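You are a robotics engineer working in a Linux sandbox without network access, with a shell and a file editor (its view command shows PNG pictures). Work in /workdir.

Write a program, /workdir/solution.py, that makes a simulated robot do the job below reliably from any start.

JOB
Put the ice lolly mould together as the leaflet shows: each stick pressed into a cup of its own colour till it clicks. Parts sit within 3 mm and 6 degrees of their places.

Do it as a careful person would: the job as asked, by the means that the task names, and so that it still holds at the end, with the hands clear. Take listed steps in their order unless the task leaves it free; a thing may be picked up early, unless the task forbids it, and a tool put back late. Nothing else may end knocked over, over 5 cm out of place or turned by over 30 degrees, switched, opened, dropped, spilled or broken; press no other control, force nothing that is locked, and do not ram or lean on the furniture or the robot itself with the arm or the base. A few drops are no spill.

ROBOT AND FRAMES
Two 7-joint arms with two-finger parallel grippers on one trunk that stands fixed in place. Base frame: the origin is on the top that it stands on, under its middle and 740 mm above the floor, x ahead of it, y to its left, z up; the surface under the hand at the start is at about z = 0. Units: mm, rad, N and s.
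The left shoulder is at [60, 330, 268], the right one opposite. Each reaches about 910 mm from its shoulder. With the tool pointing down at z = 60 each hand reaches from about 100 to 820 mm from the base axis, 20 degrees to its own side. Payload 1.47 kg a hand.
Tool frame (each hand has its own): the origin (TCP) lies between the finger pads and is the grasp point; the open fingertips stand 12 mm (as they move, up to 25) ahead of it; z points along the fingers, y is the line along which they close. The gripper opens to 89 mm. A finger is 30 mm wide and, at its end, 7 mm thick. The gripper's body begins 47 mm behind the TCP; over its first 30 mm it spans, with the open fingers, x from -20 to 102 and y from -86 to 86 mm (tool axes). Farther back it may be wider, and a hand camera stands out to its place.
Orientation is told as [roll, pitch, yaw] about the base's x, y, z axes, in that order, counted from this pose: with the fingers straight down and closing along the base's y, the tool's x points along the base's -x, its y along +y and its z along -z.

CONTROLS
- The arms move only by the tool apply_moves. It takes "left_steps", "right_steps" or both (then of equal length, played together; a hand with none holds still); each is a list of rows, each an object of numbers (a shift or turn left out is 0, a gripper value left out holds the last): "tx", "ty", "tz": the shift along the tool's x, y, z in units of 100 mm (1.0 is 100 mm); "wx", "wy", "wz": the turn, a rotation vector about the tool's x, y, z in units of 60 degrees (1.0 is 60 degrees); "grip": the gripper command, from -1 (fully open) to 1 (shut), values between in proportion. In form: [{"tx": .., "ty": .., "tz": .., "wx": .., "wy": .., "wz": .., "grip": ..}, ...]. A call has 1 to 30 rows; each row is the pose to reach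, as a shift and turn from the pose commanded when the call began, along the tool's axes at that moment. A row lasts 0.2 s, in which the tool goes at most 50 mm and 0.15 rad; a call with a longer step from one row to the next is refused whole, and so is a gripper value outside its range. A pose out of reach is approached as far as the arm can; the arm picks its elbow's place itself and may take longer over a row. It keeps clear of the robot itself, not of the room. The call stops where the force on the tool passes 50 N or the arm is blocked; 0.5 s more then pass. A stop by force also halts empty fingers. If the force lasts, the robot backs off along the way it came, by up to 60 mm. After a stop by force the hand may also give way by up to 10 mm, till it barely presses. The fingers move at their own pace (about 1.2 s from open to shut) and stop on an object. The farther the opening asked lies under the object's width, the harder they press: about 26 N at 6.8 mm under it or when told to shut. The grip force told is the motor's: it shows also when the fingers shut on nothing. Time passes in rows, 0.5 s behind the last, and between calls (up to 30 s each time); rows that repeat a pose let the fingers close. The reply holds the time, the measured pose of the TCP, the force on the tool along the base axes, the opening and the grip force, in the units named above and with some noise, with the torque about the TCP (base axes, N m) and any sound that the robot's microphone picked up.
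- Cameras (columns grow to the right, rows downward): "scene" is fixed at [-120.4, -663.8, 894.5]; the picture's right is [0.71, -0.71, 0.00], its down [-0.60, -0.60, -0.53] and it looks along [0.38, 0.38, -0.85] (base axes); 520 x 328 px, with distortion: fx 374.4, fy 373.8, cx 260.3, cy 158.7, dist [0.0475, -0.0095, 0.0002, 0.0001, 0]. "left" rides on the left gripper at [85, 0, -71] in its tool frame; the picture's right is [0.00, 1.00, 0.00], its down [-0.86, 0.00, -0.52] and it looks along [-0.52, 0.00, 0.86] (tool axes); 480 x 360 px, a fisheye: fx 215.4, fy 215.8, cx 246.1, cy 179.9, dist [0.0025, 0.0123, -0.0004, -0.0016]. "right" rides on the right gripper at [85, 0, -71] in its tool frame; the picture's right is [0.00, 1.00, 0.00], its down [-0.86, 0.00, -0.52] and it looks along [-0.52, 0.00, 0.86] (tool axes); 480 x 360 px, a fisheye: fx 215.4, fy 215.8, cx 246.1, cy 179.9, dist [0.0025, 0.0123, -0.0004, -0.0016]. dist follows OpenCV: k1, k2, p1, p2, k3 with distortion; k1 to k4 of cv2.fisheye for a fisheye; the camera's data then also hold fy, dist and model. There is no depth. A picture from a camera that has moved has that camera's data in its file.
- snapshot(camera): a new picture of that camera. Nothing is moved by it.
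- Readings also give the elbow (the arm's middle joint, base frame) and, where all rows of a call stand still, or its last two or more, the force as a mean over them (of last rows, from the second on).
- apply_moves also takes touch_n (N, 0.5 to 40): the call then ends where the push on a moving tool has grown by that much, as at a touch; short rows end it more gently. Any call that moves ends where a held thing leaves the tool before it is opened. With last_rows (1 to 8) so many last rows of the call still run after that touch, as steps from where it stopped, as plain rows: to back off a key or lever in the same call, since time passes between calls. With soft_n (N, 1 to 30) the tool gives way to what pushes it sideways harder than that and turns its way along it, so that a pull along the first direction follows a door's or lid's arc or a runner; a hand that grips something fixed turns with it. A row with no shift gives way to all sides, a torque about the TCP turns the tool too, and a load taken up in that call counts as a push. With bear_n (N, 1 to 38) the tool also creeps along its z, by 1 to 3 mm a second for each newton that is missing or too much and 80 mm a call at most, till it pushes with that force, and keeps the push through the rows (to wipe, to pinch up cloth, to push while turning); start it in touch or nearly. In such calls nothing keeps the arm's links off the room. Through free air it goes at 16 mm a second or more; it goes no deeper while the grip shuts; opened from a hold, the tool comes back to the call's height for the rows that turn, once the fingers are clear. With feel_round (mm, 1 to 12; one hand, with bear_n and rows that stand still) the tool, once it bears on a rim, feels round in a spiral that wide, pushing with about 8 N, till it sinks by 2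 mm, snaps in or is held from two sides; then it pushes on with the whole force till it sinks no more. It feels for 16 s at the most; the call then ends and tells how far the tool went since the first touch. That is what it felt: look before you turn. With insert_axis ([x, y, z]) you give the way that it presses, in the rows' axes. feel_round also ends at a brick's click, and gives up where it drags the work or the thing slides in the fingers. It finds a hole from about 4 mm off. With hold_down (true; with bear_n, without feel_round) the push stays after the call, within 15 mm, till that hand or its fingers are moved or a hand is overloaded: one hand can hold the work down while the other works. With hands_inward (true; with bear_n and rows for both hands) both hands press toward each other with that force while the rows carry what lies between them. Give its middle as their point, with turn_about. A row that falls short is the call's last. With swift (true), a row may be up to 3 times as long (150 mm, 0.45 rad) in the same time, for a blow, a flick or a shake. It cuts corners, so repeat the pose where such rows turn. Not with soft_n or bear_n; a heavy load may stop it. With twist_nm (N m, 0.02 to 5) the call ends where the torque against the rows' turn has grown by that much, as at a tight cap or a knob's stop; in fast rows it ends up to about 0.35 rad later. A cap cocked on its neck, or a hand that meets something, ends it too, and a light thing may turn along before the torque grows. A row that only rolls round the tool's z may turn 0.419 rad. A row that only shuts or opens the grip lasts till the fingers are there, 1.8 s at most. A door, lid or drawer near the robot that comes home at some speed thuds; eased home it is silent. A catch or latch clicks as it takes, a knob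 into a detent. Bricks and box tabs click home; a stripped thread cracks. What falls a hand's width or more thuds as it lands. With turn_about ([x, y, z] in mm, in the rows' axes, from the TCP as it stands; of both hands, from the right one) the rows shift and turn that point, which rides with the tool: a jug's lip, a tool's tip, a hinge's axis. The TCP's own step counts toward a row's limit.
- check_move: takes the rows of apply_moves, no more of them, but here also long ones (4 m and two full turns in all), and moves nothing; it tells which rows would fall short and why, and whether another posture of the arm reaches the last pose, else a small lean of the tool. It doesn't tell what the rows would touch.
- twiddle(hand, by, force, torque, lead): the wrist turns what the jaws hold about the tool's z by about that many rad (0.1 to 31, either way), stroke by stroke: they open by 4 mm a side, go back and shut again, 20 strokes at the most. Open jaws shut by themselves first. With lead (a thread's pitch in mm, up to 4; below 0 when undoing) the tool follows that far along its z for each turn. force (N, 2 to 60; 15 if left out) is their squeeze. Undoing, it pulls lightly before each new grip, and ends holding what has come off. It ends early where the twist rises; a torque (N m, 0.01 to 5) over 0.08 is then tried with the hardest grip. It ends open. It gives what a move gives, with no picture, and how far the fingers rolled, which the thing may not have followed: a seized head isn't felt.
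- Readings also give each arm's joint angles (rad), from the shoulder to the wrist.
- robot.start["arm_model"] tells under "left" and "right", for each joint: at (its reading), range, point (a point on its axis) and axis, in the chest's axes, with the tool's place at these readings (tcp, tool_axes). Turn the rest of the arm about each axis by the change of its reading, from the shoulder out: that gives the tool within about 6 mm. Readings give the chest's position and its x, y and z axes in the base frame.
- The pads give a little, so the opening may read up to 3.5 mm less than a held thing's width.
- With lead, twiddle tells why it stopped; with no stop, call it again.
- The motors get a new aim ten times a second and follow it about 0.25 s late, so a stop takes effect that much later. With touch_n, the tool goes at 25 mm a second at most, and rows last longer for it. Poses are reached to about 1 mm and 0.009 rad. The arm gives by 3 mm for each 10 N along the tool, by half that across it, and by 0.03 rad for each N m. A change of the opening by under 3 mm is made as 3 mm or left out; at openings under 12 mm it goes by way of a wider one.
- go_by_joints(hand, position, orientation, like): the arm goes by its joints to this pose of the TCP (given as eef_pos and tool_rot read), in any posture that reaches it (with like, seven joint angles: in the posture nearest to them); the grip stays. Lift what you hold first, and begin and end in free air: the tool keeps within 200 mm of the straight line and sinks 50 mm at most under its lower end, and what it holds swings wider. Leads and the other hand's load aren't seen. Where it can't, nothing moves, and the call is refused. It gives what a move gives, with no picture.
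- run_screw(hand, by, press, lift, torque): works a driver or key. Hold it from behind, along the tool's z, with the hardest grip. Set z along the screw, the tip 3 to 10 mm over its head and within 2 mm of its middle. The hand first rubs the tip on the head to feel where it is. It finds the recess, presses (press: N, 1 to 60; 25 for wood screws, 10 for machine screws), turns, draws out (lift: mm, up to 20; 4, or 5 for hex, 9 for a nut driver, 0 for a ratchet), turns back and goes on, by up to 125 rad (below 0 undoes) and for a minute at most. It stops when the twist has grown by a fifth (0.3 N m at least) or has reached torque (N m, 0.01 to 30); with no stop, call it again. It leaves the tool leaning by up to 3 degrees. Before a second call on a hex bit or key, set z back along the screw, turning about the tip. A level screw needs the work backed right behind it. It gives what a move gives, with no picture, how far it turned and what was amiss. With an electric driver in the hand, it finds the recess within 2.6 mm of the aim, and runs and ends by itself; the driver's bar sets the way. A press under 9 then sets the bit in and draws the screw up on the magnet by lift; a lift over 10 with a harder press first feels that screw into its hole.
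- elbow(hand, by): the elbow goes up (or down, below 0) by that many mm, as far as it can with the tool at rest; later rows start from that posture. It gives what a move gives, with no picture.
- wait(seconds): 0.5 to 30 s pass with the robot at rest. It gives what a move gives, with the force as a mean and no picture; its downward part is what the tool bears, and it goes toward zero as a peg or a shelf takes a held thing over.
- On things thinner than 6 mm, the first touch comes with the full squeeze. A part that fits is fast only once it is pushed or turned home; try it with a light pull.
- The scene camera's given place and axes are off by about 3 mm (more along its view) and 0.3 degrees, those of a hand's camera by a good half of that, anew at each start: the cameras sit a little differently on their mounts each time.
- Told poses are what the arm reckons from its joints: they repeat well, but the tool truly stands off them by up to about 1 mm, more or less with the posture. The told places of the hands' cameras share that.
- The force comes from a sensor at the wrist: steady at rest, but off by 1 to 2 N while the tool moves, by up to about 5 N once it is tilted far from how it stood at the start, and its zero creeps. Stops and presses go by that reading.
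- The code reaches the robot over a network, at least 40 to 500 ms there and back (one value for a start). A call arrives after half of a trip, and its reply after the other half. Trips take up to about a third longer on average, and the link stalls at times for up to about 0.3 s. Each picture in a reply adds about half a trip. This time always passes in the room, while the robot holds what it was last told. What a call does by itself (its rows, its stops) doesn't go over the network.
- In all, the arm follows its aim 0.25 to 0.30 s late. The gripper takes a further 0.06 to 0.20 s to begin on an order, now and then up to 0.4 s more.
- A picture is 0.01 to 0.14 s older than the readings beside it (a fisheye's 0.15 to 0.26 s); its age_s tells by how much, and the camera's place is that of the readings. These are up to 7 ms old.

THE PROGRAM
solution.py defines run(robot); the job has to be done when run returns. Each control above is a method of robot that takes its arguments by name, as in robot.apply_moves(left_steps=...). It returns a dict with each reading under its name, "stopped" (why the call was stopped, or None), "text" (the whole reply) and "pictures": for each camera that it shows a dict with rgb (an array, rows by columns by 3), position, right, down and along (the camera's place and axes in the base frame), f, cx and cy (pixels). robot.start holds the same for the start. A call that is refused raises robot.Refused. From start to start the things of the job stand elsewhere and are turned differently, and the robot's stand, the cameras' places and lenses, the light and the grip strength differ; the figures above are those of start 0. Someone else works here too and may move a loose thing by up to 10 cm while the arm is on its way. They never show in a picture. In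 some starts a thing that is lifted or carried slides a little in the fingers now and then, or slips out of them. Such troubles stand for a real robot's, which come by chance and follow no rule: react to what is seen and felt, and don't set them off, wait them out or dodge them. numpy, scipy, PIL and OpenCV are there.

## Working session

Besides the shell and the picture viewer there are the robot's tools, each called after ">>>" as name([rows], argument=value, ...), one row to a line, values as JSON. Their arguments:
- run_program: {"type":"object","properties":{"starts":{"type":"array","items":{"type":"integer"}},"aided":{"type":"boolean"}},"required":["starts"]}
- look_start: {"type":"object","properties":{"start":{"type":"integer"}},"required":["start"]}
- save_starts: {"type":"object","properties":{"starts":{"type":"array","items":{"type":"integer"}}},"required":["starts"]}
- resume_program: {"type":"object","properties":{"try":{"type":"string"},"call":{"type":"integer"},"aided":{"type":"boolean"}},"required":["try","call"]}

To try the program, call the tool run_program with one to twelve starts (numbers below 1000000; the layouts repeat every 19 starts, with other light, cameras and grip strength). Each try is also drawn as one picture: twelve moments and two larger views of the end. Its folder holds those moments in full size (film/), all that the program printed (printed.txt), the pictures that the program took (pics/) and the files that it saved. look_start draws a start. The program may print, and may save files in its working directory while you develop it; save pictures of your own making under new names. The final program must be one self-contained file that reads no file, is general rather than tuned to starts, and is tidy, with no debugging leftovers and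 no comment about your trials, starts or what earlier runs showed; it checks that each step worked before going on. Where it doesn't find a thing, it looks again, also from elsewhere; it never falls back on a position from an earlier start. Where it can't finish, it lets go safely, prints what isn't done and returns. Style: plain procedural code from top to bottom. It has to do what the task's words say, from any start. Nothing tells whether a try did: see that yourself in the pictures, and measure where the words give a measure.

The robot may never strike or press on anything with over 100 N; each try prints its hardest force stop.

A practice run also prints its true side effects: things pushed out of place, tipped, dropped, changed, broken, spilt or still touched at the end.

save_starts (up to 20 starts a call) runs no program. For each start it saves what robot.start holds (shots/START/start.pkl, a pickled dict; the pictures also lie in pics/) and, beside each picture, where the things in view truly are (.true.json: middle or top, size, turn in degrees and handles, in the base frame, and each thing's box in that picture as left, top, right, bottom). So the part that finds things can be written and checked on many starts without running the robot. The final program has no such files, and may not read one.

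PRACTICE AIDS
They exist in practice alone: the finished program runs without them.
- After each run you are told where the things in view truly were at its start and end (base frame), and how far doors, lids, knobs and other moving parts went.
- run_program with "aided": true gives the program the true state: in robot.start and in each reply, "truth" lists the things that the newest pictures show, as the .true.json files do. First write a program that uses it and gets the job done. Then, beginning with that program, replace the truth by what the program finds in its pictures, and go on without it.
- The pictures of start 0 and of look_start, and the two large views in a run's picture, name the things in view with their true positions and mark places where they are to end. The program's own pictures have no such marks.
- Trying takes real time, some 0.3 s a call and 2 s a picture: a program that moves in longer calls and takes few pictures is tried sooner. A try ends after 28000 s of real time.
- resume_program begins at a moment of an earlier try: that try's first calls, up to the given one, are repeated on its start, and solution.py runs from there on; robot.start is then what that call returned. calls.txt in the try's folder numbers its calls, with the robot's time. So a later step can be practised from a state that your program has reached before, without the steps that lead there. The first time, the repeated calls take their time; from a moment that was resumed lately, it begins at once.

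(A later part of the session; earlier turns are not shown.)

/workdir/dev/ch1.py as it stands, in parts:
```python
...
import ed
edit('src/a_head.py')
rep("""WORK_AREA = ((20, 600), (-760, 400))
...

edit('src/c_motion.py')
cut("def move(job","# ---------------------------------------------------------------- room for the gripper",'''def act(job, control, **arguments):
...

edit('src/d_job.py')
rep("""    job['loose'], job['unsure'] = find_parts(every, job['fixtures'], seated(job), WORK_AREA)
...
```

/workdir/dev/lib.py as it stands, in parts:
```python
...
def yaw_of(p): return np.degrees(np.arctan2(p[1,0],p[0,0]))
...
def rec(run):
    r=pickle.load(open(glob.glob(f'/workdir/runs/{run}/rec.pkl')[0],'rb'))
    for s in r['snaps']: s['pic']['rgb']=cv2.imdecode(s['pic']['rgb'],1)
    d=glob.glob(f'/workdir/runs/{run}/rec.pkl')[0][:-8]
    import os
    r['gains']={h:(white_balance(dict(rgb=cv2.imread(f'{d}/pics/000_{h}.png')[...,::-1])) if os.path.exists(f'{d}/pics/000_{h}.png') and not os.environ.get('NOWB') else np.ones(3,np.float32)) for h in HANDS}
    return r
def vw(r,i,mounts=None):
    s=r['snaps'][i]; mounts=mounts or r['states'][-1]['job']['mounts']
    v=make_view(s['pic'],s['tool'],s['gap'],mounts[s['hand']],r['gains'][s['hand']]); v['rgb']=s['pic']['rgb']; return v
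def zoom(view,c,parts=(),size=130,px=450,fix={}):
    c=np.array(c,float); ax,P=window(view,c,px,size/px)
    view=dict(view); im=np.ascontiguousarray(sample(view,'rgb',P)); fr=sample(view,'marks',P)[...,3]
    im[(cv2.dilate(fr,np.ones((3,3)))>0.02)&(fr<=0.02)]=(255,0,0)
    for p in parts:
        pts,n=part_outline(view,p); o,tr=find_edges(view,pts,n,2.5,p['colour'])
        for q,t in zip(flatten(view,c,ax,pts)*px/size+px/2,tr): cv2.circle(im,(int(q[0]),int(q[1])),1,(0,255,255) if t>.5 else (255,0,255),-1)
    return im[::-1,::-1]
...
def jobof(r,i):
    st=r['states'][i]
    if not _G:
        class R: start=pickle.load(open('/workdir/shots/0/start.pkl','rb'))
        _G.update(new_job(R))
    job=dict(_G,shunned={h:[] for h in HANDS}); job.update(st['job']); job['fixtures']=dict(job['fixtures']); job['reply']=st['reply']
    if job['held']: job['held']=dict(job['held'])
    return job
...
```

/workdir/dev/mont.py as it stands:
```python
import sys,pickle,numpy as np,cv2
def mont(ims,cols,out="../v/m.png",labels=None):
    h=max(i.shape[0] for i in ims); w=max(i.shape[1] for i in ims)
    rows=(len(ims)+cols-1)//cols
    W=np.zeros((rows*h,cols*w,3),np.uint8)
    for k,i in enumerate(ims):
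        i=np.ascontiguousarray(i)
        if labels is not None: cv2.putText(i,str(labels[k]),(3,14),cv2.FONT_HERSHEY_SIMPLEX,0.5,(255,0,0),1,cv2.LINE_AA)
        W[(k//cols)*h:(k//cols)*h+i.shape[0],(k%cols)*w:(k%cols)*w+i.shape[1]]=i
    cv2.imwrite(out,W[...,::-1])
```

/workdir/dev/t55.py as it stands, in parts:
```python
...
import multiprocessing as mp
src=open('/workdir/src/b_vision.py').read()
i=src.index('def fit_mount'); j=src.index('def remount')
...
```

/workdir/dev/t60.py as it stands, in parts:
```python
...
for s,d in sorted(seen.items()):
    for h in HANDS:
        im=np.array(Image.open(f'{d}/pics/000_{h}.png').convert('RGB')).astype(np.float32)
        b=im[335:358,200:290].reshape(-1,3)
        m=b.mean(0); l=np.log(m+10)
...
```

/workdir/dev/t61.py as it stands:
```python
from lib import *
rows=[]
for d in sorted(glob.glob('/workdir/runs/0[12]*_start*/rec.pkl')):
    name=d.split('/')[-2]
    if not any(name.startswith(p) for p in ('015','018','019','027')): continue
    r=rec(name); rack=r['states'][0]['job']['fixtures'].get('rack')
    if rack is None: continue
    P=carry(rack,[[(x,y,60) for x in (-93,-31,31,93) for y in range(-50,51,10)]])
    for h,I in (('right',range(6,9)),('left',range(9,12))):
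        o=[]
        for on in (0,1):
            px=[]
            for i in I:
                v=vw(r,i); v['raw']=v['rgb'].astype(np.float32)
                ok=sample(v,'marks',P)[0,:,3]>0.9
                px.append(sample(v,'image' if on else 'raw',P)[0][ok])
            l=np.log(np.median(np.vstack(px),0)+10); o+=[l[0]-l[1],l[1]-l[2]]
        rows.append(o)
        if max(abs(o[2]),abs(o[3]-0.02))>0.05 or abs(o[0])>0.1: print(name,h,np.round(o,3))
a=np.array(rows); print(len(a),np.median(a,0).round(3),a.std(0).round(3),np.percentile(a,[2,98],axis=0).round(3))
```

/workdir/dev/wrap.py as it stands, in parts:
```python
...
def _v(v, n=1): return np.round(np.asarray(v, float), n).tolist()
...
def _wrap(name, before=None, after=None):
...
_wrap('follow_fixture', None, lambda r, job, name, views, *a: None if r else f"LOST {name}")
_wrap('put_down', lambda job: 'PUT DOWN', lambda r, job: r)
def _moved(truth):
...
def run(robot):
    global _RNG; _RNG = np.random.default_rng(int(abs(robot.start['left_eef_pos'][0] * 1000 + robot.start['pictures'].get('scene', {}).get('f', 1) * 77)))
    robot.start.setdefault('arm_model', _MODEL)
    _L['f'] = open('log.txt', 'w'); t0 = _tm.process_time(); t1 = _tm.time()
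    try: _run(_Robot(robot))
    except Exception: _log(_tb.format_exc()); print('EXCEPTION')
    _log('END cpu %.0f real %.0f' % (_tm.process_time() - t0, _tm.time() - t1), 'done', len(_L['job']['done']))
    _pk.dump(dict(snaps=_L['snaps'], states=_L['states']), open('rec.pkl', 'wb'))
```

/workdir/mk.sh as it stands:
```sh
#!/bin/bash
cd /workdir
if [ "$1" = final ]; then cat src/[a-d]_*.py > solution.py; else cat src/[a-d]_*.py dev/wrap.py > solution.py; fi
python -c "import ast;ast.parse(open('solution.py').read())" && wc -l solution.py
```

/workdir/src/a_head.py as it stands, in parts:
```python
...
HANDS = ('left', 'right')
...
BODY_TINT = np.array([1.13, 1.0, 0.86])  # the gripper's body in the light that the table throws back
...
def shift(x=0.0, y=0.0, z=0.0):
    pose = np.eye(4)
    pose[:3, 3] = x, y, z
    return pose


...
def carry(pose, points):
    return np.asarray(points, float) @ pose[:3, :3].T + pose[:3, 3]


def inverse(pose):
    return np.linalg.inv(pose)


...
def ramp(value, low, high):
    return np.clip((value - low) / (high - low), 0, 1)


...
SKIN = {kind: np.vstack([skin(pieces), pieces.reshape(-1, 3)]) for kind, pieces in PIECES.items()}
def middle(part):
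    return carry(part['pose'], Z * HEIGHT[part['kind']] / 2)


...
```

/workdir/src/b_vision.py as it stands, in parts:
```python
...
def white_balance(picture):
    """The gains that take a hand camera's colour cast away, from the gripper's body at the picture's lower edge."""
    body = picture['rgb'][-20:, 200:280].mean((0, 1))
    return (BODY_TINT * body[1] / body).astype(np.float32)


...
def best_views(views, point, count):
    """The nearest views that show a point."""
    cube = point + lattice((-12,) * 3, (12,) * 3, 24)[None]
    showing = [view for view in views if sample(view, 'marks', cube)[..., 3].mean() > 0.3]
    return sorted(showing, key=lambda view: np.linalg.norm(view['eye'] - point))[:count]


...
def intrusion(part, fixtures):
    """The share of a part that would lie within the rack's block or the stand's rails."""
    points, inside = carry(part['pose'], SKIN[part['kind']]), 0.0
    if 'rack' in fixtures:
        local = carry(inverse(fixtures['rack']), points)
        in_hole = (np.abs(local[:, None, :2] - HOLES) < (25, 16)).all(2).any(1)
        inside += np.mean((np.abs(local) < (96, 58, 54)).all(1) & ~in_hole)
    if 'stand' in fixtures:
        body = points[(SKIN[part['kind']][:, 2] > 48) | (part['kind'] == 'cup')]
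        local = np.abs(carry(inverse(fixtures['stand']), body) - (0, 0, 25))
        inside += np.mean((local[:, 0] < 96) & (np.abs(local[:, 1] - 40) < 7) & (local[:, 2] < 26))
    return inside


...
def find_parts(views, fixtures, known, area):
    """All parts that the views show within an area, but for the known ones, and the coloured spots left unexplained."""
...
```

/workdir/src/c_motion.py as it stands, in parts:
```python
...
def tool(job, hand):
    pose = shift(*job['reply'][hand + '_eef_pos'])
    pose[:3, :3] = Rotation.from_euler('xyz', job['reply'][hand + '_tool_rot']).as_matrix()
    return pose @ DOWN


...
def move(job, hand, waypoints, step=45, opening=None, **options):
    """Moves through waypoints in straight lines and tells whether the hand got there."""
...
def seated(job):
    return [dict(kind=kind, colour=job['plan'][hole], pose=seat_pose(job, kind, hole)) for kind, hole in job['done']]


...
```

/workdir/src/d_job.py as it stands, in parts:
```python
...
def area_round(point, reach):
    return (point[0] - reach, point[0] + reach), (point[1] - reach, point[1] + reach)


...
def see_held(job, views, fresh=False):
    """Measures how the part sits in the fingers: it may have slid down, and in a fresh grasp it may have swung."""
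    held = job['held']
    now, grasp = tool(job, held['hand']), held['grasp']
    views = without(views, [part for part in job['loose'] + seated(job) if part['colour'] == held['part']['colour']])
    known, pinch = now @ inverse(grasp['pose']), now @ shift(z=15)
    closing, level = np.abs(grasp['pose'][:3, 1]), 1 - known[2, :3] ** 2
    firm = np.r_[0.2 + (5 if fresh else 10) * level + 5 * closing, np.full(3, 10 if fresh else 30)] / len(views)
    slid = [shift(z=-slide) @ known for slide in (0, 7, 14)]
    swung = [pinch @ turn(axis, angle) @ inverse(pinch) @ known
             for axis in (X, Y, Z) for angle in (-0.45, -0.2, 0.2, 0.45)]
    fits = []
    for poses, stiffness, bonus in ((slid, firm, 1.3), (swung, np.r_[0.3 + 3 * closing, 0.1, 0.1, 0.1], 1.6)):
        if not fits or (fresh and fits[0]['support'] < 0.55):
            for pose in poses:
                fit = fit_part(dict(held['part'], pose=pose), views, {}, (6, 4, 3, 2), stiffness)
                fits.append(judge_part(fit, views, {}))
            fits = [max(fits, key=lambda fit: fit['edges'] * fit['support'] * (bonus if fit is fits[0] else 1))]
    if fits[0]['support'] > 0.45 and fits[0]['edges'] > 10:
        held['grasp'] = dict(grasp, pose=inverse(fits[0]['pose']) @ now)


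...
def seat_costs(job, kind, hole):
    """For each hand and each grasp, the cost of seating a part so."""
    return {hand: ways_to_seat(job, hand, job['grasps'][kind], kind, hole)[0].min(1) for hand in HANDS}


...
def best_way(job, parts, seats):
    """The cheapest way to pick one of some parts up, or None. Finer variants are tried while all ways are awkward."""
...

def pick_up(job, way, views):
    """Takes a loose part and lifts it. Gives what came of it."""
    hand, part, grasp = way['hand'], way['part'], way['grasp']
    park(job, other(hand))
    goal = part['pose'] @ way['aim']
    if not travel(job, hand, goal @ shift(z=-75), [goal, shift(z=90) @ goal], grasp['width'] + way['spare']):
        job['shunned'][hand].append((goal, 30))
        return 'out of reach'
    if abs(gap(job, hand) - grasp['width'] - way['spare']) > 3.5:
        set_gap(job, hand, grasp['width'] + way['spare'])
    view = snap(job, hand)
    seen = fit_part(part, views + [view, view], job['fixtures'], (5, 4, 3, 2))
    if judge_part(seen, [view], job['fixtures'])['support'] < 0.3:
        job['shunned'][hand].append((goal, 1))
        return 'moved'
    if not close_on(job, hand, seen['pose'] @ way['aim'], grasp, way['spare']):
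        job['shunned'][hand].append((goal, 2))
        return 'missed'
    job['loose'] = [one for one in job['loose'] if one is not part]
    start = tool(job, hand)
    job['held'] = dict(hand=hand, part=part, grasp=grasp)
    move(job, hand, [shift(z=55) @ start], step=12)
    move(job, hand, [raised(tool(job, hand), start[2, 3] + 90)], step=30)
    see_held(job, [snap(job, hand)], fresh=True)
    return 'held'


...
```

```bash
cd /workdir; python - <<'EOF'
def sub(f,a,b):
    s=open(f).read(); assert s.count(a)==1,(f,a,s.count(a)); open(f,'w').write(s.replace(a,b))
A,B,C,D=('src/'+n for n in ('a_head.py','b_vision.py','c_motion.py','d_job.py'))
sub(B,'''    """The gains that take a hand camera's colour cast away, from the gripper's body at the picture's lower edge."""
    body = picture['rgb'][-20:, 200:280].mean((0, 1))
    return (BODY_TINT * body[1] / body).astype(np.float32)
''','''    """The gains that take a strong colour cast away, judged by the gripper's body at the picture's lower edge."""
    body = picture['rgb'][-20:, 200:280].mean((0, 1)) + 1
    cast = np.log(body / body[1] / BODY_TINT)
    return np.exp(-cast * ramp(np.abs(cast).max(), 0.07, 0.2)).astype(np.float32)
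''')
EOF
cd dev; python t61.py; cd ..; cat runs/027_start115/log.txt | grep -n -i -E "drop|not found|survey ->|LOST|END" | cut -c1-330 | head -30
```

```text
015_start1 left [0.068 0.055 0.067 0.056]
015_start13 left [-0.069 -0.009 -0.057 -0.002]
019_start66 right [0.054 0.035 0.054 0.035]
027_start112 left [-0.305 -0.133  0.03   0.049]
027_start116 left [0.053 0.046 0.053 0.045]
72 [0.002 0.011 0.005 0.014] [0.043 0.023 0.023 0.016] [[-0.056 -0.013 -0.036 -0.011]
 [ 0.054  0.051  0.054  0.053]]
4:  28.8 c25    check: right hand would fall short: row 5, 6 (row 5: joint 2, 7 at its end (1 is at the shoulder); short by 54.0 mm and 0.14 rad; another posture of the arm reaches the last pose)
5:  47.4 c36    check: right hand would fall short: row 2, 3, 4, 5, 6 (row 2: joint 2, 7 at its end (1 is at the shoulder); short by 73.0 mm and 0.0 rad; another posture of the arm reaches the last pose)
6:  47.4 c37    check: right hand would fall short: row 2, 3, 4, 5, 6, 7 (row 2: joint 2, 7 at its end (1 is at the shoulder); short by 5.0 mm and 0.0 rad; another posture of the arm reaches the last pose)
7:  47.4 c38    check: right hand would fall short: row 1, 2, 3, 4, 5, 6, 7, 8, 9, 14, 15, 16 (row 1: joint 2, 7 at its end (1 is at the shoulder); short by 14.0 mm and 0.157 rad; another posture of the arm reaches the last pose)
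8:  47.4 c39    check: right hand would fall short: row 2, 3, 4, 5, 6, 7, 8, 9, 10, 15, 16, 17 (row 2: joint 2, 7 at its end (1 is at the shoulder); short by 17.0 mm and 0.192 rad; another posture of the arm reaches the last pose)
13:  75.3 c55  survey -> rack [262.9, -195.7] y-17.9 ERR[-3.1, -3.7] 0.1 stand [288.7, -456.9] y85.2 ERR[0.7, -1.9] 0.2 leaflet [430.0, -152.0] y-90.0 plan [1, 0, 2, 2, 0, 1] loose 12 unsure [] mounts [[0.0, 0.0, 0.0], [0.0, 0.0, 0.0]]
52: 200.8 c137   check: right hand would fall short: row 4, 5 (row 4: joint 2, 7 at its end (1 is at the shoulder); short by 50.0 mm and 0.157 rad; another posture of the arm reaches the last pose)
53: 218.7 c148   check: right hand would fall short: row 2, 3, 4, 5, 6 (row 2: joint 2, 7 at its end (1 is at the shoulder); short by 74.0 mm and 0.0 rad; another posture of the arm reaches the last pose)
54: 218.7 c149   check: right hand would fall short: row 3, 4, 5, 6, 7 (row 3: joint 2, 7 at its end (1 is at the shoulder); short by 99.0 mm and 0.0 rad; another posture of the arm reaches the last pose)
55: 218.7 c150   check: right hand would fall short: row 16 (row 16: joint 7 at its end (1 is at the shoulder); short by 8.0 mm and 1.414 rad; another posture of the arm reaches the last pose)
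56: 218.7 c151   check: right hand would fall short: row 17 (row 17: joint 7 at its end (1 is at the shoulder); short by 8.0 mm and 1.414 rad; another posture of the arm reaches the last pose)
61: 245.8 c167 survey -> rack [265.9, -195.0] y-18.1 ERR[-1.1, -1.0] -0.1 stand [290.5, -457.0] y85.2 ERR[2.5, -2.0] 0.2 leaflet [430.0, -152.0] y-90.0 plan [1, 0, 2, 2, 0, 1] loose 12 unsure [] mounts [[1.7, 1.1, 0.6], [-0.7, 0.6, 5.0]]
137: 567.2 c354     check: right hand would fall short: row 4, 5, 6, 7, 8 (row 4: joint 2, 7 at its end (1 is at the shoulder); short by 17.0 mm and 0.262 rad; another posture of the arm reaches the last pose)
138: 567.2 c355     check: right hand would fall short: row 5, 6, 7, 8, 9, 10 (row 5: joint 2, 7 at its end (1 is at the shoulder); short by 4.0 mm and 0.314 rad; another posture of the arm reaches the last pose)
190: 813.9 c492   fill -> DROPPED
200: 859.1 c523 survey -> rack [269.0, -191.8] y-18.0 ERR[-0.0, -0.8] -0.0 stand [289.4, -455.8] y85.3 ERR[1.4, -0.8] 0.3 leaflet [430.0, -152.0] y-90.0 plan [1, 0, 2, 2, 0, 1] loose 0 unsure [(np.int64(1), [300.0, -285.0]), (np.int64(1), [300.0, -315.0]), (np.int64(1), [330.0, -285.0]), (np.int64(1), [270.0, -290.0]), (np.int64
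243:1098.9 c629     check: left hand would fall short: row 8, 9, 10, 11 (row 8: joint 7 at its end (1 is at the shoulder); short by 3.0 mm and 0.192 rad; another posture of the arm reaches the last pose)
244:1098.9 c630     check: left hand would fall short: row 8, 9, 10, 11, 12 (row 8: joint 7 at its end (1 is at the shoulder); short by 2.0 mm and 0.262 rad; another posture of the arm reaches the last pose)
253:1146.5 c652 END cpu 257 real 1763 done 11
```

```bash
cd /workdir; sed -n 178,215p runs/027_start115/log.txt | cut -c1-260; cd dev; cat > t62.py <<'EOF'
from lib import *
r=rec('027_start115')
n=len(r['snaps']); print(n,len(r['states']))
t=[t for t in r['snaps'][-1]['truth'] if 'green lolly stick' in t['name']]
ims=[]
for i in range(n-40,n):
    T=[t for t in r['snaps'][i]['truth'] if 'green lolly stick' in t['name'] and t.get('tilt',0)>30]
    if T: c=np.array(T[0]['centre']); tt=T[0]
print(tt)
V=[vw(r,i) for i in range(n-40,n)]
V=best_views(V,c,6)
mont([zoom(v,c,size=200,px=400) for v in V],3,'/workdir/dev/v/m.png')
print(r['states'][-1]['job']['fixtures']['rack'].round(2), carry(inverse(r['states'][-1]['job']['fixtures']['rack']),c))
EOF
python t62.py
```

```text
 757.1 c464   see_held -> left or-stick[260.0, -219.0, 137.0] t0 y-18 sup0.62 sc15 ERR[-1.4, -1.1, -0.0] dt0 dy0 w8 z[0.0, -0.01, -1.0] tip[-0.3, 0.5, 56.7] gap 8.0 P88 S53
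 760.2 c466   off [-0.2, -0.5, 28.7] F [0.3, 0.0, 2.3]
 760.2 c467   sound: None snap [([258.1, -221.5, 114.4], [-0.9, 0.6, 9.9])]
 768.7 c471   press_stick -> seated rack [268.3, -190.8] y-18.2 ERR[-0.7, 0.2] -0.2
 768.7 c471 fill -> seated
 768.7 c471 fill stick 5 green S54
 780.8 c474   go_by_joints ['left'] [250.0, 470.0, 280.0] like [-0.6, -0.9, 0.0, 2.6, 0.0, 1.4, 2.0] q [-0.7, -0.9, 0.0, 2.6, 0.0, 1.4, 2.0]
 794.1 c480   look_closely -> right [335.0, -386.0, 54.0] views 2 P90 loose 1 gr-stick[335.0, -386.0, 55.0] t0 y86 sup0.92 sc1069 ERR[0.9, 0.6, -0.2] dt0 dy1 S55
 794.1 c480   pick_up right cost 1.2 w8 z[0.0, 0.0, -1.0] tip[0.0, 0.0, 57.0] spare 22 skew 0
 806.6 c486     close_on -> True gap 8.0 off [0.1, 0.2, -0.3]
 809.2 c489     see_held -> right gr-stick[335.0, -387.0, 142.0] t1 y85 sup0.80 sc31 ERR[-0.1, 0.3, -0.1] dt1 dy0 w8 z[-0.0, -0.0, -1.0] tip[-0.1, 0.0, 59.6] gap 8.0 P92 S56
 809.2 c491   stop: stopped in row 11 (right hand): the held thing left the tool; the comm thud [([324.9, -295.5, 223.4], [0.8, 0.5, 0.1])]
 813.9 c492   fill -> DROPPED
 813.9 c492 survey 2
 817.0 c495   go_by_joints ['right'] [410.0, -640.0, 290.0] like [-0.7, -0.0, 0.0, 1.9, 0.0, 1.3, -1.2] q [-0.6, -0.0, -0.2, 1.9, -0.0, 1.3, -1.2]
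 823.3 c499   check: left hand would fall short: row 1, 2 (row 1: the arm would meet the robot's body; short by 53.0 mm and 0.0 rad; another posture of the arm reaches the last pose)
 823.3 c500   check: left hand would fall short: row 1, 2 (row 1: the arm would meet the robot's body; short by 53.0 mm and 0.0 rad; another posture of the arm reaches the last pose)
 823.3 c501   check: left hand would fall short: row 1, 2, 3, 4, 5, 6, 7, 8, 9, 10, 11, 12, 13, 14, 15, 16 (row 1: the arm would meet the robot's body; short by 7.0 mm and 0.279 rad; another posture of the arm reaches the last pose)
 823.3 c502   check: left hand would fall short: row 1, 2, 3, 4, 5, 6, 7, 8, 9, 10, 11, 12, 13, 14, 15, 16 (row 1: the arm would meet the robot's body; short by 7.0 mm and 0.279 rad; another posture of the arm reaches the last pose)
 825.4 c504   go_by_joints ['left'] [200.0, -70.0, 319.0] like [1.2, -0.2, -0.0, 2.0, -0.0, 1.3, -1.9] q [1.2, -0.2, 0.0, 2.0, 0.0, 1.3, -1.9]
 840.5 c513   go_by_joints ['left'] [250.0, 470.0, 280.0] like [-1.0, -0.9, 0.2, 2.6, 0.2, 1.5, 2.3] q [-1.0, -0.9, 0.2, 2.6, 0.2, 1.5, 2.3]
 859.1 c523   check_seats -> 11 P98 S57
 859.1 c523 survey -> rack [269.0, -191.8] y-18.0 ERR[-0.0, -0.8] -0.0 stand [289.4, -455.8] y85.3 ERR[1.4, -0.8] 0.3 leaflet [430.0, -152.0] y-90.0 plan [1, 0, 2, 2, 0, 1] loose 0 unsure [(np.int64(1), [300.0, -285.0]), (np.int64(1), [300.0, -315.0]), (np.int
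 859.1 c523 fill stick 5 green S58
 870.8 c526   check: left hand would fall short: row 4, 5, 6, 7, 8, 9, 10, 11 (row 4: the arm would meet the robot's body; short by 55.0 mm and 0.14 rad; another posture of the arm reaches the last pose)
 870.8 c527   check: left hand would fall short: row 5, 6, 7, 8, 9, 10, 11, 12, 13 (row 5: the arm would meet the robot's body; short by 31.0 mm and 0.087 rad; another posture of the arm reaches the last pose)
 885.9 c533   press_home -> None rack [269.0, -191.8] y-18.0 ERR[-0.0, -0.8] -0.0
 890.6 c536   go_by_joints ['left'] [250.0, 470.0, 280.0] like [-0.6, -0.9, -0.0, 2.6, -0.0, 1.4, -2.2] q [-0.6, -0.9, -0.0, 2.6, -0.0, 1.4, -2.2]
 900.9 c542   look_closely -> right [300.0, -285.0, 12.0] views 2 P100 loose 1 gr-stick[311.0, -276.0, 33.0] t67 y-106 sup0.59 sc516 ERR[3.3, 17.1, 15.9] dt-34 dy84 S59
 915.2 c548   look_closely -> right [311.0, -276.0, 33.0] views 2 P102 loose 1 gr-stick[312.0, -276.0, 32.0] t66 y-113 sup0.60 sc508 ERR[4.5, 17.5, 15.1] dt-35 dy77 S60
 915.2 c548   pick_up right cost 12.7 w8 z[0.5, 0.0, -0.87] tip[2.0, 0.0, 68.5] spare 22 skew 0
 915.2 c549     check: right hand would fall short: row 8, 9, 10 (row 8: the arm would meet the robot's body; short by 78.0 mm and 0.017 rad; another posture of the arm reaches the last pose)
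 915.2 c550     check: right hand would fall short: row 7, 8, 9, 10, 11 (row 7: the arm would meet the robot's body; short by 9.0 mm and 0.244 rad; another posture of the arm reaches the last pose)
 936.1 c559     close_on -> False gap 30.0 off [-0.5, 0.5, -71.0]
 936.1 c559   pick_up -> MISSED
 936.1 c559 fill -> MISSED
 936.1 c559 fill stick 5 green S61
 952.1 c565   look_closely -> right [312.0, -276.0, 32.0] views 2 P105 loose 1 gr-stick[311.0, -275.0, 33.0] t66 y-114 sup0.61 sc528 ERR[3.0, 18.2, 15.6] dt-35 dy76 S62
122 73
{'name': 'green lolly stick', 'centre': [308.0, -293.0, 17.0], 'size': [48.0, 30.0, 85.0], 'yaw': 170.0, 'tilt': 101, 'foot_top_z': [-6.0, 40.0]}
[[   0.95    0.3     0.    270.7 ]
 [  -0.3     0.95    0.   -191.48]
 [   0.      0.      1.      0.  ]
 [   0.      0.      0.      1.  ]] [ 66.30259602 -85.45088152  17.        ]
```

View /workdir/dev/v/m.png

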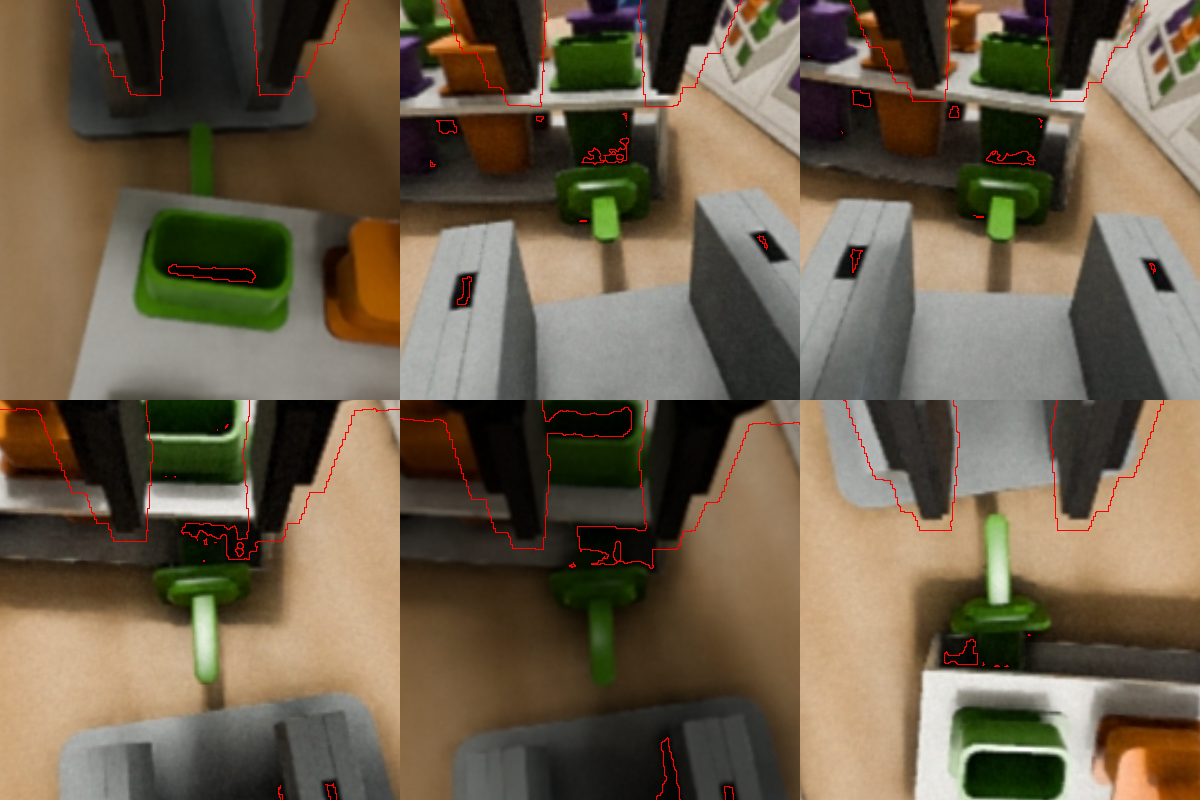

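```bash
cd /workdir; python - <<'EOF'
def sub(f,a,b):
    s=open(f).read(); assert s.count(a)==1,(f,a,s.count(a)); open(f,'w').write(s.replace(a,b))
A,B,C,D=('src/'+n for n in ('a_head.py','b_vision.py','c_motion.py','d_job.py'))
sub(B,'''    """The share of a part that would lie within the rack's block or the stand's rails."""''','''    """The share of a part that would lie within the rack, but for its holes and open sides, or the stand's rails."""''')
sub(B,"""        inside += np.mean((np.abs(local) < (96, 58, 54)).all(1) & ~in_hole)
""","""        in_side = (np.abs(local[:, 1]) > 32) & (local[:, 2] < 44)
        inside += np.mean((np.abs(local) < (96, 58, 54)).all(1) & ~in_hole & ~in_side)
""")
EOF
cd dev; cat > t63.py <<'EOF'
from lib import *
r=rec('027_start115')
c=np.array([308,-293,17.])
ims=[]
for S,Ps in ((57,range(93,99)),(59,(99,100)),(60,(101,102)),(62,(104,105))):
    job=jobof(r,S); views=[vw(r,i) for i in Ps]
    f,u=find_parts(views,job['fixtures'],seated(job),area_round(c,140))
    print(S,[(p['kind'],p['colour'],middle(p).round(),round(np.degrees(np.arccos(p['pose'][2,2]))),round(yaw_of(p['pose'])),round(p['support'],2),round(p['score'])) for p in f],len(u))
    for v in best_views(views,c,2): ims.append(zoom(v,c,f,size=160,px=320))
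    if f:
        job['loose']=f; job['least_room']=1
        w=best_way(job,f,seat_costs(job,'stick',5))
        if w: print(w['hand'],w['cost'],w['grasp']['width'],w['grasp']['pose'].round(2)[:3,2:].T,(w['part']['pose']@w['aim']).round(2)[:3].T)
mont(ims,4,'/workdir/dev/v/m.png')
EOF
python t63.py
```

```text
57 [('stick', 1, array([ 307., -294.,   16.]), 100, 169, np.float64(0.45), 852)] 1
left 8.037627155745332 11 [[ 0.   -1.    0.  ]
 [ 0.   15.85 21.  ]] [[-1.9000e-01 -9.7000e-01  1.8000e-01]
 [-9.8000e-01  1.9000e-01 -1.0000e-02]
 [-3.0000e-02 -1.8000e-01 -9.8000e-01]
 [ 3.0340e+02 -3.1218e+02  3.5390e+01]]
59 [('stick', 1, array([ 309., -294.,   17.]), 101, 170, np.float64(0.79), 788)] 0
left 8.117112933894528 11 [[ 0.   -1.    0.  ]
 [ 0.   15.85 21.  ]] [[-1.6000e-01 -9.7000e-01  2.0000e-01]
 [-9.8000e-01  1.8000e-01  8.0000e-02]
 [-1.1000e-01 -1.8000e-01 -9.8000e-01]
 [ 3.0745e+02 -3.1242e+02  3.6880e+01]]
60 [('stick', 1, array([ 309., -294.,   19.]), 102, 170, np.float64(0.82), 766)] 0
left 8.129336542826957 11 [[ 0.   -1.    0.  ]
 [ 0.   15.85 21.  ]] [[-1.6000e-01 -9.6000e-01  2.1000e-01]
 [-9.9000e-01  1.7000e-01  1.0000e-02]
 [-4.0000e-02 -2.1000e-01 -9.8000e-01]
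 [ 3.0655e+02 -3.1118e+02  3.8630e+01]]
62 [('stick', 1, array([ 308., -293.,   18.]), 102, 170, np.float64(0.81), 781)] 0
left 8.068585567727999 11 [[ 0.   -1.    0.  ]
 [ 0.   15.85 21.  ]] [[-1.6000e-01 -9.7000e-01  2.0000e-01]
 [-9.8000e-01  1.7000e-01  4.0000e-02]
 [-8.0000e-02 -1.9000e-01 -9.8000e-01]
 [ 3.0579e+02 -3.1070e+02  3.7970e+01]]
```

View /workdir/dev/v/m.png

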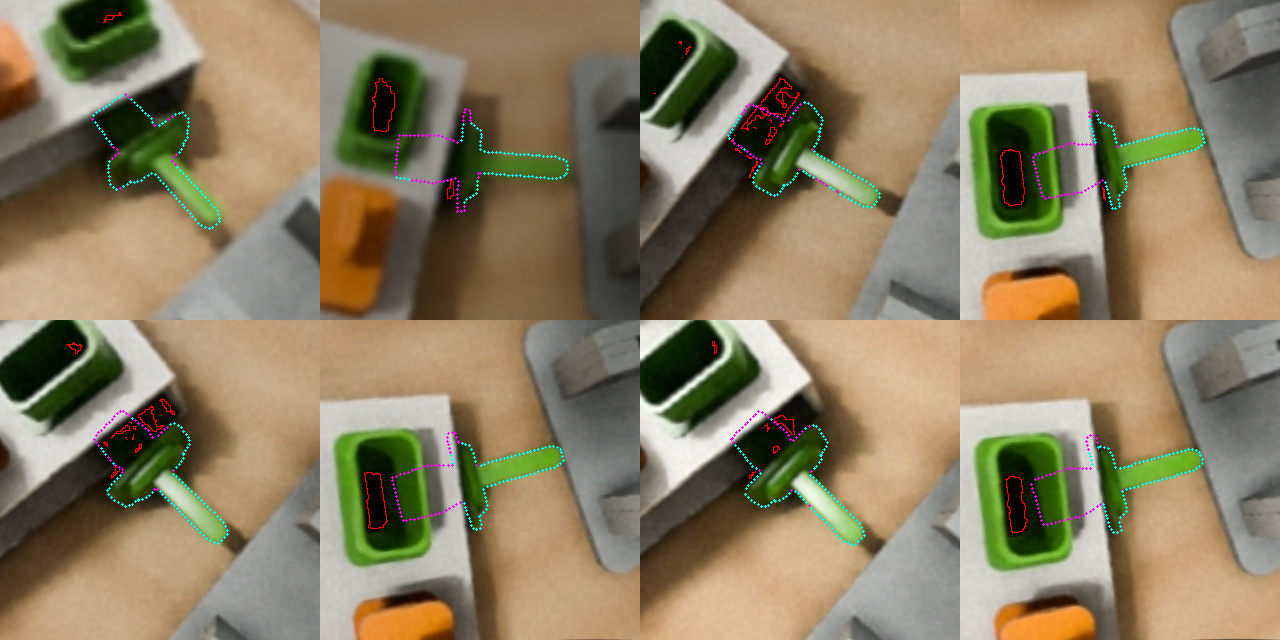

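```bash
cd /workdir; python - <<'EOF'
def sub(f,a,b):
    s=open(f).read(); assert s.count(a)==1,(f,a,s.count(a)); open(f,'w').write(s.replace(a,b))
A,B,C,D=('src/'+n for n in ('a_head.py','b_vision.py','c_motion.py','d_job.py'))
sub(D,'''def pick_up(job, way, views):''','''def draw_out(job, hand, part):
    """Draws a grasped part out sideways if some of it lies under the rack's top."""
    rack, start = job['fixtures']['rack'], tool(job, hand)
    local = carry(inverse(rack) @ part['pose'], SKIN[part['kind']])
    within = local[(np.abs(local[:, :2]) < (94, 63)).all(1)]
    if len(within) and within[:, 2].max() < 56:
        side = np.sign(local[:, 1].mean())
        out = side * rack[:3, 1] * (67 - (side * within[:, 1]).min())
        move(job, hand, [shift(z=6) @ start, shift(*out + 6 * Z) @ start], step=5, touch_n=4)


def pick_up(job, way, views):''')
sub(D,"""    start = tool(job, hand)
    job['held'] = dict(hand=hand, part=part, grasp=grasp)
""","""    job['held'] = dict(hand=hand, part=part, grasp=grasp)
    draw_out(job, hand, seen)
    start = tool(job, hand)
""")
sub(D,"for slide in (0, 7, 14)]","for slide in (0, 7, 14, 21)]")
s=open('dev/wrap.py').read()
if 'draw_out' not in s:
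    sub('dev/wrap.py',"_wrap('put_down',","_wrap('draw_out', None, lambda r, job, hand, part: f\"{_v(tool(job, hand)[:3, 3])}\" if job['reply']['stopped'] else None)\n_wrap('put_down',")
EOF
./mk.sh; awk 'length>120' src/*.py; cat runs/027_start115/calls.txt | sed -n 488,497p | cut -c1-200
```

```text
1763 solution.py
488 809.2 s apply_moves
489 809.4 s snapshot
490 809.7 s check_move
491 812.3 s apply_moves
492 813.9 s wait
493 814.1 s check_move
494 817.0 s apply_moves
495 819.1 s go_by_joints
496 819.3 s check_move
497 823.3 s apply_moves
```

>>> resume_program(try="027_start115", call=495, aided=true)

```text
start 115: the program crashed; ended at 819 s after 0 calls; force stops 0; side effects: none; picture: runs/028_start115/film.png
truly, at the start (base frame, mm): lolly rack middle [266.0, -192.0, 30.0], turned -18.0 degrees; purple lolly cup middle [240.0, -1.0, 46.0], turned -66.0 degrees; orange lolly cup middle [318.0, 40.0, 46.0], turned -93.0 degrees; green lolly cup middle [233.0, 66.0, 46.0], turned -5.0 degrees; green lolly cup middle [313.0, -32.0, 46.0], turned -93.0 degrees; orange lolly cup middle [386.0, -44.0, 38.0], turned -40.0 degrees; purple lolly cup middle [322.0, 112.0, 46.0], turned -93.0 degrees; purple lolly stick middle [328.0, -459.0, 55.0], turned -95.0 degrees; orange lolly stick middle [255.0, -380.0, 55.0], turned -95.0 degrees; green lolly stick middle [242.0, -524.0, 55.0], turned -95.0 degrees; green lolly stick middle [334.0, -387.0, 55.0], turned -95.0 degrees; orange lolly stick middle [376.0, -553.0, 18.0], turned 111.0 degrees; purple lolly stick middle [249.0, -452.0, 55.0], turned -95.0 degrees; lolly mould leaflet middle [539.0, -153.0, 133.0], turned -92.0 degrees; lolly stick board middle [288.0, -455.0, 28.0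], turned -95.0 degrees; lolly cup board middle [278.0, 43.0, 4.0], turned -93.0 degrees
truly, at the end (base frame, mm): lolly rack middle [269.0, -191.0, 30.0], turned -18.0 degrees; purple lolly cup middle [338.0, -179.0, 46.0], turned -19.0 degrees; orange lolly cup middle [260.0, -221.0, 46.0], turned 162.0 degrees; green lolly cup middle [220.0, -141.0, 46.0], turned 162.0 degrees; green lolly cup middle [319.0, -240.0, 46.0], turned 162.0 degrees; orange lolly cup middle [279.0, -160.0, 46.0], turned -18.0 degrees; purple lolly cup middle [200.0, -202.0, 46.0], turned 162.0 degrees; purple lolly stick middle [338.0, -179.0, 76.0], turned -19.0 degrees; orange lolly stick middle [279.0, -160.0, 76.0], turned -18.0 degrees; green lolly stick middle [220.0, -141.0, 76.0], turned -18.0 degrees; green lolly stick middle [308.0, -293.0, 17.0], turned 170.0 degrees; orange lolly stick middle [260.0, -221.0, 75.0], turned -18.0 degrees; purple lolly stick middle [201.0, -202.0, 76.0], turned 162.0 degrees; lolly stick board middle [288.0, -455.0, 28.0], turned -95.0 degrees; blue school t-shirt middle [500.0, 224.0, 32.0], its own corners (two of the hem, then the upper outer ends) [[421.0, 219.0, 1.0], [493.0, 228.0, 1.0], [549.0, 126.0, 1.0], [445.0, 301.0, 1.0]], the middle of its top edge [584.0, 202.0, 5.0], 20% lying open
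EXCEPTION
Traceback (most recent call last):
  File "solution.py", line 1762, in run
    _log('END cpu %.0f real %.0f' % (_tm.process_time() - t0, _tm.time() - t1), 'done', len(_L['job']['done']))
                                                                                            ~~~~~~~~~^^^^^^^^
TypeError: 'NoneType' object is not subscriptable
```

```bash
cd /workdir; head -12 runs/028_start115/log.txt | cut -c1-150; python - <<'EOF'
s=open('dev/wrap.py').read()
a="    robot.start.setdefault('arm_model', _MODEL)\n"
s=s.replace(a,a+"    for h in HANDS:\n        if h not in robot.start['pictures']: robot.start['pictures'][h] = robot.snapshot(camera=h)['pictures'][h]\n")
open('dev/wrap.py','w').write(s)
EOF
./mk.sh
```

```text
   0.0 c0   Traceback (most recent call last):
  File "solution.py", line 1760, in run
    try: _run(_Robot(robot))
         ~~~~^^^^^^^^^^^^^^^
  File "solution.py", line 1613, in run
    job = new_job(robot)
  File "solution.py", line 1607, in new_job
    gains={hand: white_balance(robot.start['pictures'][hand]) for hand in HANDS},
                               ~~~~~~~~~~~~~~~~~~~~~~~^^^^^^
KeyError: 'left'

1765 solution.py
```

>>> resume_program(try="027_start115", call=495, aided=true)

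```text
start 115: the program ran to its end; ended at 2269 s after 839 calls; force stops 0; side effects: none; picture: runs/029_start115/film.png
truly, at the start (base frame, mm): lolly rack middle [266.0, -192.0, 30.0], turned -18.0 degrees; purple lolly cup middle [240.0, -1.0, 46.0], turned -66.0 degrees; orange lolly cup middle [318.0, 40.0, 46.0], turned -93.0 degrees; green lolly cup middle [233.0, 66.0, 46.0], turned -5.0 degrees; green lolly cup middle [313.0, -32.0, 46.0], turned -93.0 degrees; orange lolly cup middle [386.0, -44.0, 38.0], turned -40.0 degrees; purple lolly cup middle [322.0, 112.0, 46.0], turned -93.0 degrees; purple lolly stick middle [328.0, -459.0, 55.0], turned -95.0 degrees; orange lolly stick middle [255.0, -380.0, 55.0], turned -95.0 degrees; green lolly stick middle [242.0, -524.0, 55.0], turned -95.0 degrees; green lolly stick middle [334.0, -387.0, 55.0], turned -95.0 degrees; orange lolly stick middle [376.0, -553.0, 18.0], turned 111.0 degrees; purple lolly stick middle [249.0, -452.0, 55.0], turned -95.0 degrees; lolly mould leaflet middle [539.0, -153.0, 133.0], turned -92.0 degrees; lolly stick board middle [288.0, -455.0, 28.0], turned -95.0 degrees; lolly cup board middle [278.0, 43.0, 4.0], turned -93.0 degrees
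truly, at the end (base frame, mm): lolly rack middle [269.0, -193.0, 30.0], turned -18.0 degrees; purple lolly cup middle [338.0, -182.0, 46.0], turned -18.0 degrees; orange lolly cup middle [259.0, -223.0, 46.0], turned 160.0 degrees; green lolly cup middle [220.0, -143.0, 46.0], turned 162.0 degrees; green lolly cup middle [318.0, -242.0, 46.0], turned 162.0 degrees; orange lolly cup middle [280.0, -162.0, 46.0], turned -19.0 degrees; purple lolly cup middle [200.0, -204.0, 46.0], turned 162.0 degrees; purple lolly stick middle [338.0, -182.0, 76.0], turned -19.0 degrees; orange lolly stick middle [279.0, -162.0, 76.0], turned -20.0 degrees; green lolly stick middle [220.0, -143.0, 76.0], turned -19.0 degrees; green lolly stick middle [319.0, -242.0, 75.0], turned -19.0 degrees; orange lolly stick middle [259.0, -223.0, 76.0], turned -21.0 degrees; purple lolly stick middle [201.0, -204.0, 76.0], turned 162.0 degrees; lolly stick board middle [288.0, -455.0, 28.0], turned -95.0 degrees; blue school t-shirt middle [500.0, 224.0, 32.0], its own corners (two of the hem, then the upper outer ends) [[421.0, 219.0, 1.0], [493.0, 228.0, 1.0], [549.0, 126.0, 1.0], [445.0, 301.0, 1.0]], the middle of its top edge [584.0, 202.0, 5.0], 20% lying open
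Not done: the green cup for hole 1.
Not done: the orange cup for hole 2.
Not done: the purple cup for hole 3.
Not done: the purple cup for hole 4.
Not done: the orange cup for hole 5.
Not done: the green stick for hole 1.
Not done: the orange stick for hole 2.
Not done: the purple stick for hole 3.
Not done: the purple stick for hole 4.
Not done: the orange stick for hole 5.
```

```bash
cd /workdir; grep -v -E "check:|go_by_joints" runs/029_start115/log.txt | cut -c1-210 | head -90
```

```text
 819.1 c0   survey 0
 896.9 c56    check_seats -> 0 P11 S0
 896.9 c56  survey -> rack [268.8, -191.5] y-18.3 ERR[-0.2, -0.5] -0.3 stand [287.6, -454.9] y85.2 ERR[-0.4, 0.1] 0.2 leaflet [430.0, -152.0] y-90.0 plan [1, 0, 2, 2, 0, 1] loose 5 unsure [(np.int64(0), [260.0,
 896.9 c56  survey 1
 958.6 c89    check_seats -> 1 P20 S1
 958.6 c89  survey -> rack [269.2, -190.4] y-17.9 ERR[0.2, 0.6] 0.1 stand [290.0, -456.7] y85.1 ERR[2.0, -1.7] 0.1 leaflet [430.0, -152.0] y-90.0 plan [1, 0, 2, 2, 0, 1] loose 7 unsure [] mounts [[1.8, 1.2, 0.8
 958.6 c89  fill cup 0 green S2
 995.1 c109   look_closely -> left [219.0, -142.0, 55.0] views 2 P22 loose 7 gr-cup[220.0, -140.0, 59.0] t1 y162 sup0.68 sc1649 ERR[0.0, 0.8, 13.2] dt1 dy0 S3
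 995.1 c109   pick_up left cost 0.4 w24 z[0.0, 0.0, -1.0] tip[0.0, 0.0, 58.0] spare 22 skew 0
1009.7 c117     close_on -> False gap 45.6 off [-0.2, -0.5, -70.1]
1009.7 c117   pick_up -> MISSED
1009.7 c117 fill -> MISSED
1009.7 c117 fill cup 1 orange S4
1018.7 c123   look_closely -> left [277.0, -160.0, 57.0] views 2 P25 loose 7 or-cup[280.0, -158.0, 60.0] t4 y162 sup0.67 sc1354 ERR[0.7, 1.7, 13.8] dt4 dy0 S5
1018.7 c123   pick_up left cost 0.5 w24 z[0.0, 0.0, -1.0] tip[0.0, 0.0, 58.0] spare 22 skew 0
1030.1 c131     close_on -> False gap 45.6 off [0.0, -0.2, -70.0]
1030.1 c131   pick_up -> MISSED
1030.1 c131 fill -> MISSED
1030.1 c131 fill cup 2 purple S6
1037.5 c137   look_closely -> left [339.0, -181.0, 59.0] views 2 P28 loose 7 pu-cup[339.0, -177.0, 60.0] t3 y160 sup0.66 sc1298 ERR[0.9, 1.8, 13.7] dt3 dy-1 S7
1037.5 c137   pick_up left cost 0.5 w24 z[0.0, 0.0, -1.0] tip[0.0, 0.0, 58.0] spare 22 skew 0
1047.8 c145     close_on -> False gap 46.0 off [0.1, -0.5, -69.9]
1047.8 c145   pick_up -> MISSED
1047.8 c145 fill -> MISSED
1047.8 c145 fill cup 0 green S8
1056.2 c151   look_closely -> left [220.0, -140.0, 59.0] views 2 P31 loose 7 gr-cup[220.0, -140.0, 59.0] t0 y163 sup0.68 sc1531 ERR[0.2, 1.0, 13.0] dt0 dy1 S9
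1056.2 c151   pick_up left cost 0.5 w24 z[0.0, 0.0, -1.0] tip[0.0, 0.0, 58.0] spare 22 skew 0
1074.8 c163     close_on -> False gap 45.6 off [-0.1, 0.6, -70.0]
1074.8 c163   pick_up -> MISSED
1074.8 c163 fill -> MISSED
1074.8 c163 fill cup 1 orange S10
1081.3 c169   look_closely -> left [280.0, -158.0, 60.0] views 2 P34 loose 7 or-cup[277.0, -158.0, 55.0] t8 y162 sup0.58 sc1484 ERR[-2.4, 2.2, 9.5] dt8 dy0 S11
1081.3 c169   pick_up left cost 0.8 w24 z[0.0, 0.0, -1.0] tip[0.0, 0.0, 58.0] spare 22 skew 0
1093.4 c177     close_on -> False gap 45.6 off [0.4, 0.8, -69.7]
1093.4 c177   pick_up -> MISSED
1093.4 c177 fill -> MISSED
1093.4 c177 fill cup 2 purple S12
1101.1 c183   look_closely -> left [339.0, -177.0, 60.0] views 2 P37 loose 7 pu-cup[338.0, -181.0, 59.0] t4 y165 sup0.53 sc1328 ERR[0.3, -1.7, 13.1] dt4 dy4 S13
1101.1 c183   pick_up left cost 0.6 w24 z[0.0, 0.0, -1.0] tip[0.0, 0.0, 58.0] spare 22 skew 0
1112.6 c191     close_on -> False gap 45.6 off [-0.2, 0.1, -69.6]
1112.6 c191   pick_up -> MISSED
1112.6 c191 fill -> MISSED
1112.6 c191 fill cup 0 green S14
1138.8 c203   look_closely -> right [220.0, -140.0, 59.0] views 2 P40 loose 8 gr-cup[224.0, -139.0, 54.0] t11 y-20 sup0.60 sc1265 ERR[4.0, 2.2, 8.4] dt11 dy-1 S15
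1138.8 c203   pick_up right cost 3.7 w24 z[0.0, 0.0, -1.0] tip[0.0, 0.0, 61.0] spare 22 skew 0
1146.3 c209     close_on -> False gap 46.4 off [-0.5, 0.0, -69.9]
1146.3 c209   pick_up -> MISSED
1146.3 c209 fill -> MISSED
1146.3 c209 fill cup 1 orange S16
1153.3 c215   look_closely -> right [277.0, -158.0, 55.0] views 2 P43 loose 8 or-cup[280.0, -160.0, 55.0] t3 y166 sup0.50 sc1404 ERR[0.6, 0.7, 9.4] dt3 dy5 S17
1153.3 c215   pick_up right cost 2.1 w24 z[0.0, 0.0, -1.0] tip[0.0, 0.0, 58.0] spare 22 skew 0
1169.4 c224     close_on -> False gap 45.6 off [0.6, 0.2, -70.3]
1169.4 c224   pick_up -> MISSED
1169.4 c224 fill -> MISSED
1169.4 c224 fill cup 2 purple S18
1177.0 c230   look_closely -> right [338.0, -181.0, 59.0] views 2 P46 loose 8 pu-cup[339.0, -177.0, 57.0] t3 y159 sup0.50 sc1328 ERR[1.3, 3.0, 11.1] dt3 dy-1 S19
1177.0 c230   pick_up right cost 0.9 w24 z[0.0, 0.0, -1.0] tip[0.0, 0.0, 58.0] spare 22 skew 0
1188.5 c238     close_on -> False gap 45.6 off [0.6, 0.5, -70.5]
1188.5 c238   pick_up -> MISSED
1188.5 c238 fill -> MISSED
1188.5 c238 fill cup 0 green S20
1196.3 c244   look_closely -> right [224.0, -139.0, 54.0] views 2 P49 loose 8 gr-cup[221.0, -143.0, 58.0] t6 y162 sup0.49 sc1346 ERR[0.9, -1.5, 12.3] dt6 dy1 S21
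1196.3 c244   pick_up right cost 2.0 w24 z[0.0, 0.0, -1.0] tip[0.0, 0.0, 58.0] spare 22 skew 0
1207.9 c252     close_on -> False gap 45.6 off [-0.3, -0.1, -70.0]
1207.9 c252   pick_up -> MISSED
1207.9 c252 fill -> MISSED
1207.9 c252 fill cup 1 orange S22
1215.5 c258   look_closely -> right [279.0, -160.0, 55.0] views 2 P52 loose 8 or-cup[281.0, -160.0, 59.0] t2 y162 sup0.63 sc1424 ERR[1.6, 0.6, 13.0] dt2 dy1 S23
1215.5 c258   pick_up right cost 1.7 w24 z[0.0, 0.0, -1.0] tip[0.0, 0.0, 58.0] spare 22 skew 0
1232.5 c269     close_on -> False gap 45.6 off [-0.3, 0.2, -70.0]
1232.5 c269   pick_up -> MISSED
1232.5 c269 fill -> MISSED
1232.5 c269 fill cup 2 purple S24
1239.8 c275   look_closely -> right [339.0, -177.0, 57.0] views 2 P55 loose 8 pu-cup[338.0, -182.0, 59.0] t6 y162 sup0.46 sc1166 ERR[-0.2, -3.0, 12.5] dt6 dy1 S25
1239.8 c275   pick_up right cost 1.0 w24 z[0.0, 0.0, -1.0] tip[0.0, 0.0, 58.0] spare 22 skew 0
1251.9 c283     close_on -> False gap 45.6 off [0.0, -0.1, -70.3]
1251.9 c283   pick_up -> MISSED
1251.9 c283 fill -> MISSED
1251.9 c283 fill cup 0 green S26
1257.6 c289   look_closely -> right [221.0, -143.0, 58.0] views 2 P58 loose 8 gr-cup[220.0, -140.0, 54.0] t4 y164 sup0.48 sc1200 ERR[0.2, 0.6, 8.5] dt4 dy3 S27
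1257.6 c289   pick_up left cost 4.6 w24 z[0.0, 0.0, -1.0] tip[0.0, 0.0, 58.0] spare 22 skew 0
1287.2 c301     close_on -> False gap 46.4 off [-0.2, -0.2, -69.8]
1287.2 c301   pick_up -> MISSED
1287.2 c301 fill -> MISSED
1287.2 c301 fill cup 1 orange S28
1296.3 c307   look_closely -> left [281.0, -160.0, 59.0] views 2 P61 loose 8 or-cup[279.0, -160.0, 59.0] t3 y162 sup0.69 sc1526 ERR[-0.4, 1.3, 12.8] dt3 dy1 S29
1296.3 c307   pick_up left cost 4.1 w24 z[-0.26, 0.0, -0.97] tip[0.0, 0.0, 65.0] spare 22 skew 0
1313.4 c318     close_on -> False gap 46.0 off [0.2, -0.1, -70.8]
1313.4 c318   pick_up -> MISSED
1313.4 c318 fill -> MISSED
```

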